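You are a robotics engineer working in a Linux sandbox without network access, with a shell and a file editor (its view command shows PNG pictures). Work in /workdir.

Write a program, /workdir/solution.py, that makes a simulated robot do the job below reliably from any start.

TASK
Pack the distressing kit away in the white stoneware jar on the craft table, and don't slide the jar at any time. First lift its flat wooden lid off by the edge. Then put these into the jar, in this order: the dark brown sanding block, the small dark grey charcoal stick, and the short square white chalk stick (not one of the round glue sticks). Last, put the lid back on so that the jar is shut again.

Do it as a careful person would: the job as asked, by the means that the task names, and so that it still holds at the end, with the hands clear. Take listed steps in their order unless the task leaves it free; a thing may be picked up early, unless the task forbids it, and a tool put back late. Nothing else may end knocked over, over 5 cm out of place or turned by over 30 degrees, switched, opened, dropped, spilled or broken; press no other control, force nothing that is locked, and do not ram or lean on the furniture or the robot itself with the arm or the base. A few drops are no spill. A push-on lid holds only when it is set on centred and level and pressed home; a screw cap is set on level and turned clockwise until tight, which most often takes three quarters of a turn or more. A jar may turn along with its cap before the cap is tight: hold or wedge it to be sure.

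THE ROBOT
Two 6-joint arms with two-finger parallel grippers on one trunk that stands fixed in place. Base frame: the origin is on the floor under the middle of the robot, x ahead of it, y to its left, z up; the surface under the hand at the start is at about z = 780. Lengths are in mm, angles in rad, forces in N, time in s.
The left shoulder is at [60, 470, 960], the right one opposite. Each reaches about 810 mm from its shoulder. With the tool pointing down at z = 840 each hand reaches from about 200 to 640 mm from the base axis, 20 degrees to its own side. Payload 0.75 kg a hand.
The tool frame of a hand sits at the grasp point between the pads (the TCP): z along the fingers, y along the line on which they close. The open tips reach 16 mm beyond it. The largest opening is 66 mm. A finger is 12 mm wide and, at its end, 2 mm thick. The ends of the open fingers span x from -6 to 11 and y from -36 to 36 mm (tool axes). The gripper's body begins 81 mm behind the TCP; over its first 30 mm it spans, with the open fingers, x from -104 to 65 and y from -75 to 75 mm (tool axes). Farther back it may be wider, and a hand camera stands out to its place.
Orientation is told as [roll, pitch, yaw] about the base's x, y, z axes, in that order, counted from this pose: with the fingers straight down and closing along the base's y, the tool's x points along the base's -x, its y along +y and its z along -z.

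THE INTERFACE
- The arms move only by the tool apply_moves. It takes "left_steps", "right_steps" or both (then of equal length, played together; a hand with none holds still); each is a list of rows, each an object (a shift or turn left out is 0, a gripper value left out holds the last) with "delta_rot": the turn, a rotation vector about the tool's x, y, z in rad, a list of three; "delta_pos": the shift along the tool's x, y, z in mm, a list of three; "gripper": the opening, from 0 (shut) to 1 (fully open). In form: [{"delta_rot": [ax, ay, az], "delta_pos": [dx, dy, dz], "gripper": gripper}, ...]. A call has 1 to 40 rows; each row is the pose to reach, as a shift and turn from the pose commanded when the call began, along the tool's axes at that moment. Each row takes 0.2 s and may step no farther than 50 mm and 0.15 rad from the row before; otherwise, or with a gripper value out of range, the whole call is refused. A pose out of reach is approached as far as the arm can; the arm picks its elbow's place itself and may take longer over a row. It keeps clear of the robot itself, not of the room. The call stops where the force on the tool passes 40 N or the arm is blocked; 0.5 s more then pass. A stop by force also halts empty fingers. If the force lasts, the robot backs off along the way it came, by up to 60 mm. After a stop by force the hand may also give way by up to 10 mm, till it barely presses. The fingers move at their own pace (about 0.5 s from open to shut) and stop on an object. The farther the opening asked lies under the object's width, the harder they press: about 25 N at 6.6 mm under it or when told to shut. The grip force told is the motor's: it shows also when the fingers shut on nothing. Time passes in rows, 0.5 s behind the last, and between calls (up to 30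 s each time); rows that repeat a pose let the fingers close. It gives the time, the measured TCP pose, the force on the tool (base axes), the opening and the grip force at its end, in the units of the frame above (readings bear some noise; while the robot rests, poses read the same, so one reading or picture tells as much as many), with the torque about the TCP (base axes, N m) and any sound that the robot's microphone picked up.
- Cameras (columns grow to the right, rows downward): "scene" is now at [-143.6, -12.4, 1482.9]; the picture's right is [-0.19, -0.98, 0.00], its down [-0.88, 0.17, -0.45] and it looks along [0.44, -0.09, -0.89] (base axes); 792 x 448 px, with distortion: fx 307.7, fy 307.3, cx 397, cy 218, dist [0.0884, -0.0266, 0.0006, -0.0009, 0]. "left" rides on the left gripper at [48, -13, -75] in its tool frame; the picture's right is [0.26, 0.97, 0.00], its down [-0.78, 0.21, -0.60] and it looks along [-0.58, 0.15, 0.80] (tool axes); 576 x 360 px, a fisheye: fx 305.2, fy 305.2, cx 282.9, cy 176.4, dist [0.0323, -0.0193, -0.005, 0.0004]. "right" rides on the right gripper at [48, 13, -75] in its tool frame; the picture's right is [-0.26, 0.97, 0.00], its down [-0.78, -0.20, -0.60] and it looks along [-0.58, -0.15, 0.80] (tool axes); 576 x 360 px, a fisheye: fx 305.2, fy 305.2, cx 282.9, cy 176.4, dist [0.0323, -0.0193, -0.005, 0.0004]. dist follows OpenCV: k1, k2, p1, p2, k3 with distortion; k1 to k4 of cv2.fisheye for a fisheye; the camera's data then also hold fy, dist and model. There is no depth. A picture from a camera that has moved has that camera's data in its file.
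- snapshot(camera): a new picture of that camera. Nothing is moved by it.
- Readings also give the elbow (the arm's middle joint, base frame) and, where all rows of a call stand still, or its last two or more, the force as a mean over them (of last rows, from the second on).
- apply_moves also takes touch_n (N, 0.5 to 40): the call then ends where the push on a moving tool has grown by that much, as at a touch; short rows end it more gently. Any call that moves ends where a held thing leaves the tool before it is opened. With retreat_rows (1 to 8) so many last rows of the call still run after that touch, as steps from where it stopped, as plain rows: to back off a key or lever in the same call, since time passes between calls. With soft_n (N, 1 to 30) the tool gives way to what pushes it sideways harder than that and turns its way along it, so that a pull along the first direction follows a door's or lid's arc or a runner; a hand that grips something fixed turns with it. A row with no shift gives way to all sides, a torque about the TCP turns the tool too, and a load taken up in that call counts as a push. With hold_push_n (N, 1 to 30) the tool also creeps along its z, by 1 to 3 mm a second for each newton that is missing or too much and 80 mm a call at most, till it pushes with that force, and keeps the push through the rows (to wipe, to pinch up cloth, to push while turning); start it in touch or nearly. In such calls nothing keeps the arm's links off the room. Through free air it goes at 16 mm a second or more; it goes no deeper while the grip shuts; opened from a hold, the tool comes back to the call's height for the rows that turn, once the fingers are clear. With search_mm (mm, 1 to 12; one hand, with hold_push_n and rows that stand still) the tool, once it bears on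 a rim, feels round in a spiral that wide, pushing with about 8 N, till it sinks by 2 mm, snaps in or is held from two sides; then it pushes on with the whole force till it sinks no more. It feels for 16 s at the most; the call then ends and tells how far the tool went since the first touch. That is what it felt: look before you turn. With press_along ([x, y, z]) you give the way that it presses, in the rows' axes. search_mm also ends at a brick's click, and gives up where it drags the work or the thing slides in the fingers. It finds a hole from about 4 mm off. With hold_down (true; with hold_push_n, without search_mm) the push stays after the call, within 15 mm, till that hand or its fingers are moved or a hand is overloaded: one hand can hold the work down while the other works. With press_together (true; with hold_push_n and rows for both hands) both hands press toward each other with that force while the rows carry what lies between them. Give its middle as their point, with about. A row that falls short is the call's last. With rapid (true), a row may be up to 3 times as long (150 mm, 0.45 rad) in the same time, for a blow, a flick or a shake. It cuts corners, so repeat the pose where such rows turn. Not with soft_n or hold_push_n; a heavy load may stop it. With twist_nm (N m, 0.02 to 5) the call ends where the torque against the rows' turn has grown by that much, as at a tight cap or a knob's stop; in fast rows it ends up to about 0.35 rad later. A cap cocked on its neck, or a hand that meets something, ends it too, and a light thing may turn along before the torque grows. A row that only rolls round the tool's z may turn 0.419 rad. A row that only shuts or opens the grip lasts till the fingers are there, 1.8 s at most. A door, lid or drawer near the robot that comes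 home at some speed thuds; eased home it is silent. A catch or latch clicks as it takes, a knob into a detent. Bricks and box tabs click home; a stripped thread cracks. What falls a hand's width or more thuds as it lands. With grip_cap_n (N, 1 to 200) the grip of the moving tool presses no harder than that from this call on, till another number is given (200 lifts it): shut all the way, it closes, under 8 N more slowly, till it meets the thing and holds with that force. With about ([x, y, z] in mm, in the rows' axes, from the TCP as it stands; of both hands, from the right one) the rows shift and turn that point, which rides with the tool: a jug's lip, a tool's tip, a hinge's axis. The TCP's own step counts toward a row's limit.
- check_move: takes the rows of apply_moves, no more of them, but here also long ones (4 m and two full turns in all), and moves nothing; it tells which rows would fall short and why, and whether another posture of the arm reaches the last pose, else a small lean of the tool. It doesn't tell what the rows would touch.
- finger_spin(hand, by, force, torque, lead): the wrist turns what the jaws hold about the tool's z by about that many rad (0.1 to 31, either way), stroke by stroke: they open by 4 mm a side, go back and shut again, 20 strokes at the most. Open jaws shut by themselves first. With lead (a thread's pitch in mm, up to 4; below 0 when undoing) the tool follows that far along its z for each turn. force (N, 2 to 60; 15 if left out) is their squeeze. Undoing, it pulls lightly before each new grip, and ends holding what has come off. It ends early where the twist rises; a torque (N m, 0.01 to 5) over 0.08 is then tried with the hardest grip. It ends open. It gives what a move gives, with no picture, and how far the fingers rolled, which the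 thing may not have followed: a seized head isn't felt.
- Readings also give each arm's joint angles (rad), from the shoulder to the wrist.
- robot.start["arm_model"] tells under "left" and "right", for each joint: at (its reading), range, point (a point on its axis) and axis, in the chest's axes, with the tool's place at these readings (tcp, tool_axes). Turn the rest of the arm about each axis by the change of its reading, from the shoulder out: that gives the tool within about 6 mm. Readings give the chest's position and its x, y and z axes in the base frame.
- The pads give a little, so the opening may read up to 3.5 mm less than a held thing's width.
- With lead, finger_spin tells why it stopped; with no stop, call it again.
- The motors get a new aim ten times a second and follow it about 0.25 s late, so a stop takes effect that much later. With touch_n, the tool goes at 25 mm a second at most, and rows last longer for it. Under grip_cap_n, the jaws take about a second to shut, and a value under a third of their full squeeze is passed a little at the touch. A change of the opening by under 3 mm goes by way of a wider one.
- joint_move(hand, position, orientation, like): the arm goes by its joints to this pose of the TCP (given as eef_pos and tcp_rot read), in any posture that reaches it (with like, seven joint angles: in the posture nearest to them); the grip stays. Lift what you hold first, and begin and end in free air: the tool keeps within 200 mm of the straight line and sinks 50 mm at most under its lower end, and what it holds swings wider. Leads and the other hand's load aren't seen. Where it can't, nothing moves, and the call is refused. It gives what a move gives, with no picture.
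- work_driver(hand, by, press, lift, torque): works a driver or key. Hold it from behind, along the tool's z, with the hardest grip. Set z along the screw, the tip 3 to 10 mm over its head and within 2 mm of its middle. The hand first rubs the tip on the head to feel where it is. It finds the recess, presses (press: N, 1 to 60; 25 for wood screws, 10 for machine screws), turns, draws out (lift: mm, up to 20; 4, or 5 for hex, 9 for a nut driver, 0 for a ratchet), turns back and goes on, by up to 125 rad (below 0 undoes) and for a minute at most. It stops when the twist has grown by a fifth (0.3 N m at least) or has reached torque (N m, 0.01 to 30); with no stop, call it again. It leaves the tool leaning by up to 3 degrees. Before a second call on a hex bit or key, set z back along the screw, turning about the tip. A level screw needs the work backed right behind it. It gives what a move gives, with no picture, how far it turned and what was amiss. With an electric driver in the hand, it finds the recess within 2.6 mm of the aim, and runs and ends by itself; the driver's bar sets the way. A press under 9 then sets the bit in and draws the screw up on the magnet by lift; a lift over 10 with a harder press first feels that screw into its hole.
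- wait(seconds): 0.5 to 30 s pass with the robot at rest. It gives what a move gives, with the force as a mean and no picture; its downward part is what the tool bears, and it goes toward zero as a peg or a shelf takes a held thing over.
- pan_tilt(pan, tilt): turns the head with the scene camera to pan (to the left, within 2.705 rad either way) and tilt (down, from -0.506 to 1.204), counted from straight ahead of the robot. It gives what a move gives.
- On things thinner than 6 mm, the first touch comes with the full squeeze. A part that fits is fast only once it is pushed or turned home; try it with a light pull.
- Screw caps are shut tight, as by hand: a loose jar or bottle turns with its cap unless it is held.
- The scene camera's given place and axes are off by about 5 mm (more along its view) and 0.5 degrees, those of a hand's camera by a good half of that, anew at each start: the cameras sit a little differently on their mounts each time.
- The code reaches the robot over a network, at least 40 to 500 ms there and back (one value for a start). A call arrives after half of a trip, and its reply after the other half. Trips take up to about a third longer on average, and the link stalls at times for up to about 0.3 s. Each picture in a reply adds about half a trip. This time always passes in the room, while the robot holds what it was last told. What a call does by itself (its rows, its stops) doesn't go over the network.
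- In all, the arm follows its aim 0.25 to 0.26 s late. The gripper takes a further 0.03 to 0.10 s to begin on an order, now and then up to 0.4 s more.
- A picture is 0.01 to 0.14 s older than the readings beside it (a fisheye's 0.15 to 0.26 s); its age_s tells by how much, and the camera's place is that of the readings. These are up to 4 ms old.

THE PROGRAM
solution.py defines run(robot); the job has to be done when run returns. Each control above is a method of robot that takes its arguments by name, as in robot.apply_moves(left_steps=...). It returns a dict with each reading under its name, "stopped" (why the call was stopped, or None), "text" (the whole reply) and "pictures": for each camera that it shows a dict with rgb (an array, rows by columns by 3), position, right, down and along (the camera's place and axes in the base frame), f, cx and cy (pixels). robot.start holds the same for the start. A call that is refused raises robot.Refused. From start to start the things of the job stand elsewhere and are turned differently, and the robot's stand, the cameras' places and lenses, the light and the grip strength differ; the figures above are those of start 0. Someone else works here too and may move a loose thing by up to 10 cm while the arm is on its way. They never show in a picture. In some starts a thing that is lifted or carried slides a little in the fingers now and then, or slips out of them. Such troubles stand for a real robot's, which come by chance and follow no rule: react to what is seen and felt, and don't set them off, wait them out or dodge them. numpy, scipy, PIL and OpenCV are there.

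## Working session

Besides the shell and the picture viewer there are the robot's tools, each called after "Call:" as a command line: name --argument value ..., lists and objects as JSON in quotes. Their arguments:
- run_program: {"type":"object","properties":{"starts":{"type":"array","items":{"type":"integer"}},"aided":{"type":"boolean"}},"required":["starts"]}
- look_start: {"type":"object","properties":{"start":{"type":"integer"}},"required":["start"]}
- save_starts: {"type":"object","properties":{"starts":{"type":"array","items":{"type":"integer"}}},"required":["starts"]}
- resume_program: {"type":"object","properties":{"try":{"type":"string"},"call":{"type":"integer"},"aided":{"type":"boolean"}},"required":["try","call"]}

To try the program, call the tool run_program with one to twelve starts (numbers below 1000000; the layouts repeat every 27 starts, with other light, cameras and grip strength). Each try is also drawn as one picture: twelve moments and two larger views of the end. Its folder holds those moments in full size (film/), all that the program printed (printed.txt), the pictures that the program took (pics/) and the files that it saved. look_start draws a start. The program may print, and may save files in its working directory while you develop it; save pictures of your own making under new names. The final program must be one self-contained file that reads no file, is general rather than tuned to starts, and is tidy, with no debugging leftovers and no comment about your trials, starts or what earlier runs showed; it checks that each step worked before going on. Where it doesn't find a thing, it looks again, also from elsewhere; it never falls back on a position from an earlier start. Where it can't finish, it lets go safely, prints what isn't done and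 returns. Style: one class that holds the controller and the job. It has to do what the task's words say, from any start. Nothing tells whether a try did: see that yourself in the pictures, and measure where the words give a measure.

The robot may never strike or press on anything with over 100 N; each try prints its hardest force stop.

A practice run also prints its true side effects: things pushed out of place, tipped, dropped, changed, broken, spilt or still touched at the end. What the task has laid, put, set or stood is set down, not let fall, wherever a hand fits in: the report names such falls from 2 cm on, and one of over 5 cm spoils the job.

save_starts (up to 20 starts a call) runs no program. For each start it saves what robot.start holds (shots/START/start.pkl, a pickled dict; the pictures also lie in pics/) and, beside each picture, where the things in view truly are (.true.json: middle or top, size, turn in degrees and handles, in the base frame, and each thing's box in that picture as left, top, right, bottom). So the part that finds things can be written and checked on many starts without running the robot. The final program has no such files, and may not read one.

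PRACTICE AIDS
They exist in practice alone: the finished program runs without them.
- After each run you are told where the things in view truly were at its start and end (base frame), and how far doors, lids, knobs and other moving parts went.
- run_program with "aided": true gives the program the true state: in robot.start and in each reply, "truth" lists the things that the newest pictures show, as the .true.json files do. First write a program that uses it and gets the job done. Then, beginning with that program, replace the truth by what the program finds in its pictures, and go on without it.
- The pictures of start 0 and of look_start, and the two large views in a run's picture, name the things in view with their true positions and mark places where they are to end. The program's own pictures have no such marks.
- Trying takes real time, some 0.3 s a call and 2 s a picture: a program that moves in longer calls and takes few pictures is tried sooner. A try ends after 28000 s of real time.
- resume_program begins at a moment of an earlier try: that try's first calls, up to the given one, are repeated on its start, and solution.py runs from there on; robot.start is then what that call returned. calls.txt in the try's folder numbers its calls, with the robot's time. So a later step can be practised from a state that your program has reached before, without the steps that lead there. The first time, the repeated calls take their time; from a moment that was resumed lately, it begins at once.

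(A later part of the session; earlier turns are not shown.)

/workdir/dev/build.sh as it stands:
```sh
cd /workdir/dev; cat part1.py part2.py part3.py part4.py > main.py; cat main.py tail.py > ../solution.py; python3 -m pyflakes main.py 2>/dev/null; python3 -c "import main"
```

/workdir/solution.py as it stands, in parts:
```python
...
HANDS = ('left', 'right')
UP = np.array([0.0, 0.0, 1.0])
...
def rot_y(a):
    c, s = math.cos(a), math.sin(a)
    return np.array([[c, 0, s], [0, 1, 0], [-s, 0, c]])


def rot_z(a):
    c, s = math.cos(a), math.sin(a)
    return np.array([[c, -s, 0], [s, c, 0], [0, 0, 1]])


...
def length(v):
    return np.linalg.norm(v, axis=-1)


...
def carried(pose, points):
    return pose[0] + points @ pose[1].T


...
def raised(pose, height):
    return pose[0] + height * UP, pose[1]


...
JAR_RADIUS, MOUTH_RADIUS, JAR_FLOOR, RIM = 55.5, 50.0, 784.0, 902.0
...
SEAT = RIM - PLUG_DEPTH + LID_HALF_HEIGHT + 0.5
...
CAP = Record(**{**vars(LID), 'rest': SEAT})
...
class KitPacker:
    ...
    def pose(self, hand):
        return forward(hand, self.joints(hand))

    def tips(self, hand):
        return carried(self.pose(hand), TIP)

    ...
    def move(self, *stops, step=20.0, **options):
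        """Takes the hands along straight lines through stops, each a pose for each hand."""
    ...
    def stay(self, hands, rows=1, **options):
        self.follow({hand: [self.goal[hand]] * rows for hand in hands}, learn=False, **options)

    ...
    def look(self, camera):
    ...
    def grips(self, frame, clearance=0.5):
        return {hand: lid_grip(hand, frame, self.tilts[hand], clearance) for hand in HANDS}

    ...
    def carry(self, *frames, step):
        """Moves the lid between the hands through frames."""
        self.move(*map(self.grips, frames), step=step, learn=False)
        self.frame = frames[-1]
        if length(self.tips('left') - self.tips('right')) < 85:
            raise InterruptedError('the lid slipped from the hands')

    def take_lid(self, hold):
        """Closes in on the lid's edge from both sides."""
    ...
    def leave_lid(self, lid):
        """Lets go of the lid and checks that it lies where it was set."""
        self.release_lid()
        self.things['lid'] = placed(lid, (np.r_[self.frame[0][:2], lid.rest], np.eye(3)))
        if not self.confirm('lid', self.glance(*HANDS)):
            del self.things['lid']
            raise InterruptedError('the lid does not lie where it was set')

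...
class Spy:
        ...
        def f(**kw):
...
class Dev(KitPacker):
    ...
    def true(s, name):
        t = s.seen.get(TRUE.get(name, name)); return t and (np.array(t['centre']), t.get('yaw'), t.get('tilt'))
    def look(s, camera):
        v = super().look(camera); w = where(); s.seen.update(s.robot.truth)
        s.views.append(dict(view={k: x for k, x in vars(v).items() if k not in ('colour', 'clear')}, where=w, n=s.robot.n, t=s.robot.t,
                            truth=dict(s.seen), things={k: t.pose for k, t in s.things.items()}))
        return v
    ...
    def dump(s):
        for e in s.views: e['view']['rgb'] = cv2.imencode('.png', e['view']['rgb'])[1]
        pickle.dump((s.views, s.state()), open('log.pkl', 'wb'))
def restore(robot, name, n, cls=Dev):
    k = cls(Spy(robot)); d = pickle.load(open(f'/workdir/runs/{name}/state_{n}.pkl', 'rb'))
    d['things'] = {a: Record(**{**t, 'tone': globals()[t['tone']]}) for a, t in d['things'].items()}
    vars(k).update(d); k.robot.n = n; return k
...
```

Call:
resume_program --try "015_start0" --call 45 --aided true

```text
start 0: the program crashed; ended at 222 s after 98 calls; force stops 1, the hardest at 40 N; side effects: none; picture: runs/025_start0/film.png
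truly, at the start (base frame, mm): stoneware jar middle [382.0, 54.0, 841.0], turned 3.0 degrees; sanding block middle [384.0, -76.0, 792.0], turned 114.0 degrees; charcoal stick middle [454.0, -52.0, 783.0], turned -27.0 degrees; square chalk stick middle [277.0, 52.0, 785.0], turned -56.0 degrees; lid middle [382.0, 54.0, 906.0], turned 3.0 degrees; dried paint chip middle [308.0, 162.0, 781.0], turned -90.0 degrees; sandpaper middle [462.0, -155.0, 781.0]; red wooden star middle [488.0, 176.0, 783.0], turned -65.0 degrees; stained wooden star middle [468.0, 245.0, 783.0], turned -90.0 degrees; old brown brush middle [561.0, -13.0, 784.0], turned 2.0 degrees; burlap strip middle [430.0, 350.0, 781.0]; cream wooden star middle [547.0, 232.0, 783.0], turned -40.0 degrees; plastic wrapper middle [552.0, 47.0, 781.0]; lime lid middle [672.0, -168.0, 914.0], turned -90.0 degrees; wicker basket with handle middle [397.0, -426.0, 857.0], turned -73.0 degrees
truly, at the end (base frame, mm): stoneware jar middle [383.0, 54.0, 841.0], turned 2.0 degrees; sanding block middle [384.0, -76.0, 792.0], turned 114.0 degrees; charcoal stick middle [454.0, -52.0, 783.0], turned -27.0 degrees; square chalk stick middle [277.0, 52.0, 785.0], turned -56.0 degrees; lid middle [383.0, 54.0, 907.0], turned -4.0 degrees; dried paint chip middle [308.0, 162.0, 781.0], turned -90.0 degrees; red wooden star middle [488.0, 176.0, 783.0], turned -65.0 degrees; plastic wrapper middle [552.0, 47.0, 781.0]; old brown brush middle [561.0, -13.0, 784.0], turned 2.0 degrees; stained wooden star middle [468.0, 245.0, 783.0], turned -90.0 degrees; sandpaper middle [462.0, -155.0, 781.0]; cream wooden star middle [547.0, 232.0, 783.0], turned -40.0 degrees; palette dish middle [654.0, 43.0, 789.0], turned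 -90.0 degrees; wicker basket with handle middle [397.0, -426.0, 857.0], turned -73.0 degrees; white cap middle [680.0, -89.0, 873.0], turned -70.0 degrees; burlap strip middle [430.0, 350.0, 781.0]
.2, -9.0] -8.1
 up 5 lid [383.  54. 911.] 1 jar [382.  54. 841.] tips [385.3 102.2 914.5] 912.9 F [0.3, 13.0, -8.9] -9.3
released lid [382.  54. 907.] 0 jar [382.  54. 841.] tips [384.4 123.6 961.8] 964.5 F [2.5, -2.8, -8.7] -8.0
taken lid [383.  54. 908.] 0 jar [383.  54. 841.] tips [386.3 102.4 909.4] 906.2 F [-0.9, 16.8, 2.5] 3.8
 up 0.5 lid [382.  54. 908.] 1 jar [382.  54. 841.] tips [384.8 101.8 910.7] 906.5 F [2.9, 11.0, -9.0] -10.3
 up 1.5 lid [382.  54. 909.] 0 jar [382.  54. 841.] tips [385.2 101.9 911.5] 907.9 F [3.3, 11.4, -8.6] -10.2
 up 3 lid [383.  54. 911.] 1 jar [382.  54. 841.] tips [385.3 101.8 912. ] 909.7 F [4.1, 12.5, -8.8] -9.3
 up 5 lid [383.  54. 912.] 1 jar [382.  54. 841.] tips [385.6 102.  913. ] 911.5 F [6.7, 10.8, -7.1] -6.6
   SOUND 122 heard: snap
released lid [383.  54. 907.] 0 jar [383.  54. 841.] tips [386.2 122.3 960.5] 962.5 F [1.4, -1.7, -9.0] -8.6
 press 0 lid [383.  54. 907.] 0 jar [383.  54. 841.] tips [382.   50.8 923.2] 1083.9 F [0.6, -0.2, 4.8] 0.3
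 press 5 lid [383.  54. 907.] 0 jar [383.  54. 841.] tips [382.2  50.7 922.8] 1083.6 F [-0.3, 0.0, 14.0] 1.3
 press 10 lid [383.  54. 907.] 0 jar [383.  54. 841.] tips [382.4  50.5 922.7] 1083.8 F [-4.9, 6.8, 19.7] -0.2
   STOP 142 stopped in row 4 (left hand): the force on the tool passed its limit at 40 N (the readings are from after the stop); the commanded pose is now the measured one
Traceback (most recent call last):
  File "solution.py", line 1389, in run
    k.push['left'] = R.T @ (-F * UP); k.stay(['left'], 2); rel(' press %d' % F)
                                      ~~~~~~^^^^^^^^^^^^^
  File "solution.py", line 724, in stay
    self.follow({hand: [self.goal[hand]] * rows for hand in hands}, learn=False, **options)
    ~~~~~~~~~~~^^^^^^^^^^^^^^^^^^^^^^^^^^^^^^^^^^^^^^^^^^^^^^^^^^^^^^^^^^^^^^^^^^^^^^^^^^^^
  File "solution.py", line 1323, in follow
    try: super().follow(paths, grip, learn, **o)
         ~~~~~~~~~~~~~~^^^^^^^^^^^^^^^^^^^^^^^^^
  File "solution.py", line 706, in follow
    raise InterruptedError(f'a move was cut short ({reason})')
InterruptedError: a move was cut short (stopped in row 4 (left hand): the force on the tool passed its limit at 40 N (the readings are from after the stop); the commanded pose is now the measured one)
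```

```bash
cd /workdir; head -8 runs/025_start0/printed.txt; grep -E '^1(1[5-9]|2[0-9]|3[0-9]|4[0-9]) ' runs/025_start0/trace.txt | cut -c1-170
```

```text
   SOUND 60 heard: pop
taken lid [383.  54. 906.] 0 jar [382.  54. 841.] tips [385.4 102.  909.3] 908.7 F [-7.3, 20.4, 1.1] 0.8
 up 0.5 lid [382.  54. 908.] 0 jar [382.  54. 841.] tips [384.  102.2 911.1] 909.6 F [1.9, 11.9, -9.7] -5.4
 up 1.5 lid [382.  54. 909.] 1 jar [382.  54. 841.] tips [385.  102.1 912.3] 911.2 F [-0.8, 14.7, -8.4] -8.2
 up 3 lid [383.  54. 910.] 1 jar [382.  54. 841.] tips [385.5 102.4 913.3] 911.3 F [0.8, 13.2, -9.0] -8.1
 up 5 lid [383.  54. 911.] 1 jar [382.  54. 841.] tips [385.3 102.2 914.5] 912.9 F [0.3, 13.0, -8.9] -9.3
released lid [382.  54. 907.] 0 jar [382.  54. 841.] tips [384.4 123.6 961.8] 964.5 F [2.5, -2.8, -8.7] -8.0
taken lid [383.  54. 908.] 0 jar [383.  54. 841.] tips [386.3 102.4 909.4] 906.2 F [-0.9, 16.8, 2.5] 3.8
115   183 carry/move | l [386. 102. 927.] miss [ 2.   1.  -0.3] F14 e1.63 w65.9 | r [378.   8. 914.] miss [2.2 0.6 3.2] F17 e1.77 w66.0
116   184 carry/move | l [386.  99. 925.] miss [2.7 0.6 1.2] F16 e1.64 w65.9 | r [378.   6. 911.] miss [2.9 1.2 0.7] F16 e1.76 w66.0
117   186 carry/move | l [385.  99. 922.] miss [ 1.9 -0.8  2.7] F14 e1.67 w65.9 | r [377.   6. 910.] miss [1.9 0.5 0.5] F19 e1.75 w66.0
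118   188 carry/move | l [386. 100. 916.] miss [ 2.1 -1.   2.6] F10 e1.72 w65.9 | r [377.   6. 909.] miss [ 1.6 -0.   1. ] F29 e1.71 w66.0
119   189 carry/move | l [386. 101. 909.] miss [ 1.9 -0.9  2.5] F15 e1.76 w65.9 | r [377.   7. 909.] miss [1.6 0.1 2.7] F30 e1.67 w66.0
120   191 release_lid/squeeze/stay | l [385. 102. 908.] miss [ 1.6 -0.3  1.2] F10 e1.77 w65.9 | r [377.   7. 907.] miss [ 1.7 -0.   0.5] F21 e1.67 w66.0
121   192 release_lid/squeeze/stay | l [385. 103. 906.] miss [ 1.4  0.5 -0. ] F5 e1.77 w65.9 | r [377.   7. 906.] miss [ 1.3 -0.1 -0.2] F10 e1.67 w66.0
122   194 leave_lid/release_lid/move | l [384. 120. 905.] miss [-1.7  0.2 -1.8] F16 e1.81 w65.9 | r [375. -10. 905.] miss [ 0.6 -0.3 -1. ] F17 e1.74 w66.0
123   196 leave_lid/release_lid/move | l [386. 122. 960.] miss [ 0.5  0.8 -1.4] F9 e1.72 w65.9 | r [375. -13. 962.] miss [ 1.5 -0.7  0.5] F9 e1.67 w66.0
126   197 CONFIRM lid 2 was [379.6  54.7 906. ] fit [381.2  54.9 907.4] tilt 0.2 sup 0.71 true (array([383.,  54., 907.]), -4.0, 0)
128   202 park/travel | r [ 279. -400. 1084.] miss [-2.8 -0.5 -0.6] F12 e1.87 w66.0
129   206 travel | l [383.  50. 947.] miss [-1.3 -1.1 -0.2] F7 e1.26 w0.1
130   208 move | l [382.  50. 928.] miss [-1.5 -1.   0.7] F6 e1.31 w0.1
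131   210 settle/stay | l [383.  52. 923.] miss [-0.5  0.9 -3.9] F18 e1.31 w0.1
132   211 settle/stay | l [385.  53. 926.] miss [ 0.8  1.  -1. ] F17 e1.30 w0.1
133   212 settle/stay | l [385.  50. 930.] miss [ 1.4 -1.   2.6] F18 e1.28 w0.1
134   214 settle/stay | l [384.  51. 928.] miss [-0.3 -0.1  0.7] F6 e1.29 w0.1
135   215 move | l [383.  50. 925.] miss [-1.  -1.7  2.8] F6 e1.29 w0.1
136   217 stay | l [382.  51. 923.] miss [-1.8 -0.7  0.9] F5 e1.30 w0.1
138   218 stay | l [382.  51. 923.] miss [-1.7 -0.8  0.4] F14 e1.30 w0.1
140   220 stay | l [382.  51. 923.] miss [-1.5 -1.   0.4] F21 e1.30 w0.1
143   222 stay | l [383.  51. 924.] miss [0. 0. 0.] F2 e1.30 w0.3
```

```bash
cd /workdir/dev; cat > x2.py <<'E'
def hinged(seat, shift, height, slope):
    hinge, axes = np.array([-MOUTH_RADIUS, 0, -3.5]), seat[1] @ rot_y(-slope)
    return carried(seat, hinge + [shift, 0, height]) - axes @ hinge, axes
def run(robot):
    k = restore(robot, '015_start0', 45)
    hold = Record(start=(k.things['lid'].pose[0], rot_z(math.radians(85))), tilts=dict(left=.62, right=.82))
    def rel(s=''):
        k.look('left'); t = k.true('lid'); j = k.true('jar'); L = k.robot.last
        print(s, 'lid', t[0], t[2], 'jar', j[0][:2], 'z %.1f %.1f' % tuple(k.tips(h)[2] for h in HANDS))
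    try:
      for cycle in range(6):
        hold.start = k.things['lid'].pose[0], hold.start[1]
        k.take_lid(hold); k.want = f = k.frame
        seat = np.r_[np.mean([k.tips(h) for h in HANDS], 0)[:2], SEAT], f[1]
        k.carry(raised(f, 14), step=2); k.carry(raised(f, 32), step=10); rel('lifted')
        aim = np.zeros(3)
        for i, way in enumerate(((5, 24, .24), (5, 14, .22), (4, 5, .2), (1, 4, .17), (-1.5, 3, .14), (-1.5, 2, .1), (-1, 1, .05), (0, -1, 0))):
            k.want = w = hinged(seat, *way)
            k.carry((w[0] + aim, w[1]), step=2.5)
            if i < 4: aim = aim - .7 * (np.mean([k.tips(h) for h in HANDS], 0) - carried(w, 3 * UP))
        k.leave_lid(CAP); rel('released')
        k.move(k.grips(raised(seat, 40), -24), k.grips(raised(seat, 25), -24), step=10); k.move(k.grips(raised(seat, 17), -24), step=2); s = ''
        for F in (0, 2, 4, 6, 9, 12, 6, 0):
            k.push = {h: -F * k.pose(h)[1][2] for h in HANDS}; k.stay(HANDS, 2); L = k.robot.last
            s += ' %d:F%d %.0f,%.0f' % (k.robot.n, F, *(length(np.array(L[h + '_contact_force'])) for h in HANDS))
            if F == 12: rel(' pressing')
        print(s); k.move(k.grips(raised(seat, 55), -24))
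    finally: k.dump()
E
sh build.sh; cat x2.py >> ../solution.py
```

```text
(no output)
```

Call:
resume_program --try "015_start0" --call 45 --aided true

```text
start 0: the program ran to its end; ended at 474 s after 270 calls; force stops 0; side effects: none; picture: runs/026_start0/film.png
truly, at the start (base frame, mm): stoneware jar middle [382.0, 54.0, 841.0], turned 3.0 degrees; sanding block middle [384.0, -76.0, 792.0], turned 114.0 degrees; charcoal stick middle [454.0, -52.0, 783.0], turned -27.0 degrees; square chalk stick middle [277.0, 52.0, 785.0], turned -56.0 degrees; lid middle [382.0, 54.0, 906.0], turned 3.0 degrees; dried paint chip middle [308.0, 162.0, 781.0], turned -90.0 degrees; sandpaper middle [462.0, -155.0, 781.0]; red wooden star middle [488.0, 176.0, 783.0], turned -65.0 degrees; stained wooden star middle [468.0, 245.0, 783.0], turned -90.0 degrees; old brown brush middle [561.0, -13.0, 784.0], turned 2.0 degrees; burlap strip middle [430.0, 350.0, 781.0]; cream wooden star middle [547.0, 232.0, 783.0], turned -40.0 degrees; plastic wrapper middle [552.0, 47.0, 781.0]; lime lid middle [672.0, -168.0, 914.0], turned -90.0 degrees; wicker basket with handle middle [397.0, -426.0, 857.0], turned -73.0 degrees
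truly, at the end (base frame, mm): stoneware jar middle [387.0, 52.0, 841.0], turned 1.0 degrees; sanding block middle [384.0, -76.0, 792.0], turned 114.0 degrees; charcoal stick middle [454.0, -52.0, 783.0], turned -27.0 degrees; square chalk stick middle [277.0, 52.0, 785.0], turned -56.0 degrees; lid middle [387.0, 52.0, 906.0], turned -3.0 degrees; dried paint chip middle [308.0, 162.0, 781.0], turned -90.0 degrees; red wooden star middle [488.0, 176.0, 783.0], turned -65.0 degrees; plastic wrapper middle [552.0, 47.0, 781.0]; stained wooden star middle [468.0, 245.0, 783.0], turned -90.0 degrees; old brown brush middle [561.0, -13.0, 784.0], turned 2.0 degrees; sandpaper middle [462.0, -155.0, 781.0]; cream wooden star middle [547.0, 232.0, 783.0], turned -40.0 degrees; palette dish middle [654.0, 43.0, 789.0], turned -90.0 degrees; burlap strip middle [430.0, 350.0, 781.0]; white cap middle [680.0, -89.0, 873.0], turned -70.0 degrees; lime lid middle [672.0, -168.0, 914.0], turned -90.0 degrees
   SOUND 62 heard: pop
lifted lid [383.  54. 937.] 2 jar [383.  54.] z 939.2 941.9
released lid [383.  54. 907.] 0 jar [383.  54.] z 960.3 960.7
   SOUND 85 heard: snap
 pressing lid [383.  54. 906.] 0 jar [383.  54.] z 925.2 927.3
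 84:F0 8,7 85:F2 11,11 86:F4 11,15 87:F6 15,17 88:F9 18,21 89:F12 32,25 91:F6 18,16 92:F0 9,14
   SOUND 103 heard: pop
lifted lid [384.  54. 939.] 0 jar [383.  54.] z 942.1 941.0
   SOUND 118 heard: snap
released lid [384.  54. 907.] 0 jar [384.  54.] z 961.0 963.1
 pressing lid [384.  54. 907.] 0 jar [384.  54.] z 926.3 928.6
 126:F0 13,11 127:F2 17,17 128:F4 12,13 129:F6 19,21 130:F9 22,20 131:F12 26,26 133:F6 16,14 134:F0 11,8
   SOUND 152 heard: pop
lifted lid [385.  53. 939.] 4 jar [384.  54.] z 945.5 938.8
   SOUND 166 heard: snap
released lid [384.  54. 907.] 0 jar [384.  54.] z 961.0 962.6
 pressing lid [384.  54. 907.] 0 jar [384.  54.] z 926.5 927.9
 174:F0 11,9 175:F2 12,10 176:F4 14,16 177:F6 15,15 178:F9 28,22 179:F12 26,31 181:F6 16,19 182:F0 9,10
   SOUND 195 heard: pop
lifted lid [386.  54. 940.] 5 jar [384.  53.] z 946.0 937.5
released lid [385.  53. 907.] 0 jar [385.  53.] z 963.3 962.4
   SOUND 219 heard: snap
 pressing lid [385.  53. 906.] 0 jar [385.  53.] z 925.2 927.6
 218:F0 10,7 219:F2 12,12 220:F4 16,12 221:F6 17,17 222:F9 22,23 223:F12 23,27 225:F6 19,16 226:F0 6,6
   SOUND 239 heard: pop
lifted lid [387.  53. 941.] 3 jar [385.  53.] z 942.0 945.1
released lid [385.  50. 913.] 8 jar [385.  52.] z 962.6 963.2
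 pressing lid [385.  51. 912.] 7 jar [385.  52.] z 927.8 935.7
 261:F0 10,18 262:F2 12,17 263:F4 16,17 264:F6 18,26 265:F9 23,27 266:F12 30,32 268:F6 19,21 269:F0 8,14
lifted lid [387.  52. 946.] 8 jar [386.  52.] z 942.7 954.7
released lid [386.  52. 907.] 0 jar [387.  52.] z 955.8 968.6
   SOUND 307 heard: snap
 pressing lid [387.  52. 906.] 0 jar [387.  52.] z 926.7 927.0
 306:F0 13,10 307:F2 18,15 308:F4 22,17 309:F6 23,18 310:F9 25,24 311:F12 30,32 313:F6 22,16 314:F0 14,8
```

```bash
cd /workdir; head -14 runs/026_start0/printed.txt
```

```text
   SOUND 62 heard: pop
lifted lid [383.  54. 937.] 2 jar [383.  54.] z 939.2 941.9
released lid [383.  54. 907.] 0 jar [383.  54.] z 960.3 960.7
   SOUND 85 heard: snap
 pressing lid [383.  54. 906.] 0 jar [383.  54.] z 925.2 927.3
 84:F0 8,7 85:F2 11,11 86:F4 11,15 87:F6 15,17 88:F9 18,21 89:F12 32,25 91:F6 18,16 92:F0 9,14
   SOUND 103 heard: pop
lifted lid [384.  54. 939.] 0 jar [383.  54.] z 942.1 941.0
   SOUND 118 heard: snap
released lid [384.  54. 907.] 0 jar [384.  54.] z 961.0 963.1
 pressing lid [384.  54. 907.] 0 jar [384.  54.] z 926.3 928.6
 126:F0 13,11 127:F2 17,17 128:F4 12,13 129:F6 19,21 130:F9 22,20 131:F12 26,26 133:F6 16,14 134:F0 11,8
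   SOUND 152 heard: pop
lifted lid [385.  53. 939.] 4 jar [384.  54.] z 945.5 938.8
```

```bash
cd /workdir; grep -E '^2(3[6-9]|4[0-9]|5[0-4]) ' runs/026_start0/trace.txt | cut -c1-170
```

```text
236   361 take_lid/carry/move | l [387. 101. 909.] miss [-0.2 -0.4 -0.3] F16 e1.74 w65.9 | r [378.   5. 907.] miss [-0.6 -1.2 -2. ] F14 e1.67 w66.0
237   363 take_lid/squeeze/stay | l [387. 101. 909.] miss [ 0.2 -0.8 -0.2] F9 e1.74 w65.9 | r [379.   6. 908.] miss [-0.3 -0.6 -1.4] F19 e1.66 w66.0
238   364 take_lid/squeeze/stay | l [388. 101. 909.] miss [ 0.3 -0.9 -0.2] F16 e1.74 w65.9 | r [379.   6. 907.] miss [-0.1 -0.5 -1.9] F26 e1.66 w66.0
239   365 take_lid/squeeze/stay | l [388. 101. 909.] miss [ 1.  -0.6 -0. ] F20 e1.74 w65.9 | r [379.   7. 908.] miss [ 0.2  0.  -1. ] F30 e1.66 w66.0
240   368 carry/move | l [388. 101. 924.] miss [ 0.7 -0.1  0.8] F17 e1.73 w65.9 | r [380.   7. 927.] miss [0.5 0.4 3.7] F18 e1.64 w66.0
241   369 carry/move | l [389. 101. 942.] miss [2. 0. 1.] F17 e1.70 w65.9 | r [381.   7. 945.] miss [1.5 0.2 4.1] F18 e1.62 w66.0
243   372 carry/move | l [392. 104. 954.] miss [ 3.6  1.8 -1.9] F28 e1.50 w65.9 | r [383.  11. 939.] miss [2.7 1.  6. ] F12 e1.76 w66.0
244   374 carry/move | l [389. 103. 941.] miss [ 3.6  1.3 -2. ] F14 e1.55 w65.9 | r [381.   9. 929.] miss [3.4 0.4 6.8] F15 e1.78 w66.0
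245   376 carry/move | l [387. 102. 928.] miss [ 2.7  1.3 -3.1] F14 e1.59 w65.9 | r [379.   9. 919.] miss [2.2 0.9 6.6] F15 e1.78 w66.0
246   378 carry/move | l [388. 100. 926.] miss [ 3.   1.1 -1.4] F14 e1.61 w65.9 | r [380.   6. 916.] miss [2.6 0.8 4.8] F18 e1.77 w66.0
247   379 carry/move | l [387.  99. 921.] miss [ 2.4  1.7 -2.4] F14 e1.64 w65.9 | r [379.   4. 918.] miss [1.9 1.4 7.4] F17 e1.77 w66.0
248   381 carry/move | l [387.  99. 917.] miss [ 2.3  1.3 -1.5] F18 e1.67 w65.9 | r [379.   5. 918.] miss [2.4 1.3 9. ] F17 e1.75 w66.0
249   383 carry/move | l [388. 100. 916.] miss [2.5 1.2 2.9] F16 e1.71 w65.9 | r [379.   6. 914.] miss [2.4 1.5 5.7] F28 e1.71 w66.0
250   384 carry/move | l [387.  97. 911.] miss [ 1.5 -2.8  4.3] F10 e1.75 w65.9 | r [378.   7. 912.] miss [1.3 1.4 5.4] F22 e1.67 w66.0
251   386 release_lid/squeeze/stay | l [385.  98. 909.] miss [ 0.3 -2.2  2.4] F5 e1.76 w65.9 | r [378.   7. 911.] miss [1.5 1.5 4.5] F12 e1.67 w66.0
252   387 release_lid/squeeze/stay | l [386. 100. 905.] miss [ 0.7  0.1 -1.5] F4 e1.76 w65.9 | r [377.   6. 909.] miss [0.6 1.  2.6] F7 e1.67 w66.0
253   389 leave_lid/release_lid/move | l [386. 119. 905.] miss [-0.2  1.5 -1. ] F18 e1.80 w65.9 | r [375. -12. 908.] miss [-0.2  0.4  2. ] F18 e1.73 w66.0
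254   391 leave_lid/release_lid/move | l [388. 120. 962.] miss [1.5 0.8 0.7] F9 e1.71 w65.9 | r [375. -14. 962.] miss [0.3 0.1 1.2] F8 e1.68 w66.0
```

```bash
cd /workdir; grep -E '^ ?(6[12]|10[23]|11[78]|15[12]|16[56]|19[45]) ' runs/026_start0/trace.txt | cut -c1-150; grep -c heard runs/024_start0/calls.txt runs/026_start0/calls.txt; diff runs/024_start0/solution.py runs/026_start0/solution.py | head -5; grep -n "SOUND" runs/024_start0/solution.py
```

```text
 61   115 take_lid/squeeze/stay | l [385. 103. 909.] miss [0.4 1.3 0.4] F18 e1.76 w65.9 | r [376.   7. 910.] miss [-0.2  0.2  1.4] F23 e1.66 w66.0
 62   116 take_lid/squeeze/stay | l [386. 103. 910.] miss [1.5 1.5 0.6] F27 e1.76 w65.9 | r [377.   8. 911.] miss [0.7 1.2 2.2] F24 e1.66 w66.0
102   173 take_lid/squeeze/stay | l [386. 102. 908.] miss [ 0.4  0.  -0.5] F17 e1.76 w65.9 | r [377.   8. 907.] miss [ 0.2  0.5 -1.7] F13 e1.66 w66.0
103   174 take_lid/squeeze/stay | l [386. 102. 908.] miss [ 0.5  0.  -0.7] F15 e1.76 w65.9 | r [377.   8. 907.] miss [ 0.5  0.4 -1.9] F11 e1.66 w66.0
117   197 release_lid/squeeze/stay | l [385. 103. 906.] miss [ 1.1  1.1 -1.5] F6 e1.77 w65.9 | r [378.   8. 909.] miss [1.8 0.2 1.6] F8 e1.67 w66.0
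118   199 leave_lid/release_lid/move | l [386. 120. 907.] miss [ 0.6  0.3 -0.7] F18 e1.80 w65.9 | r [375. -11. 906.] miss [ 1.  -0.7 -1.3] F18 e1.74 w
151   241 take_lid/squeeze/stay | l [387. 102. 911.] miss [0.6 0.1 1.9] F16 e1.75 w65.9 | r [379.   8. 910.] miss [0.9 0.  0.9] F10 e1.65 w66.0
152   242 take_lid/squeeze/stay | l [387. 102. 911.] miss [ 0.9 -0.1  2. ] F25 e1.75 w65.9 | r [379.   8. 911.] miss [1.4 0.4 1.8] F14 e1.65 w66.0
165   264 release_lid/squeeze/stay | l [386. 104. 905.] miss [ 0.8  1.6 -1.4] F5 e1.77 w65.9 | r [378.   8. 907.] miss [1.3 0.3 0.7] F7 e1.67 w66.0
166   266 leave_lid/release_lid/move | l [385. 121. 905.] miss [-2.   1.3 -1.2] F14 e1.81 w65.9 | r [374. -11. 907.] miss [-1.  -0.9  0.5] F17 e1.74 w
194   302 take_lid/squeeze/stay | l [387. 102. 909.] miss [ 0.7 -0.2 -0.4] F18 e1.75 w65.9 | r [378.   7. 909.] miss [-0.7 -0.8 -0.1] F11 e1.66 w66.0
195   303 take_lid/squeeze/stay | l [387. 101. 910.] miss [ 0.7 -1.1  0.8] F17 e1.75 w65.9 | r [378.   7. 909.] miss [ 0.  -0.7 -0.2] F23 e1.66 w66.0
runs/024_start0/calls.txt:0
runs/026_start0/calls.txt:0
1367,1368c1367,1368
<         k.look('left'); t = k.true('lid'); j = k.true('jar'); a, b = k.tips('left'), k.tips('right'); L = k.robot.last
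<         print(s, 'lid', t[0], t[2], 'jar', j[0][:2], 'miss', *[(k.tips(h) - carried(p, TIP)) for h, p in k.grips(k.want).items()], 'rz %.0f' % (t[0][2] - (a[2] + b[2]) / 2))
---
>         k.look('left'); t = k.true('lid'); j = k.true('jar'); L = k.robot.last
1302:                if any(w in l.lower() for w in ('sound', 'heard', 'click', 'thud')): print('   SOUND', s.n, l[:150])
```

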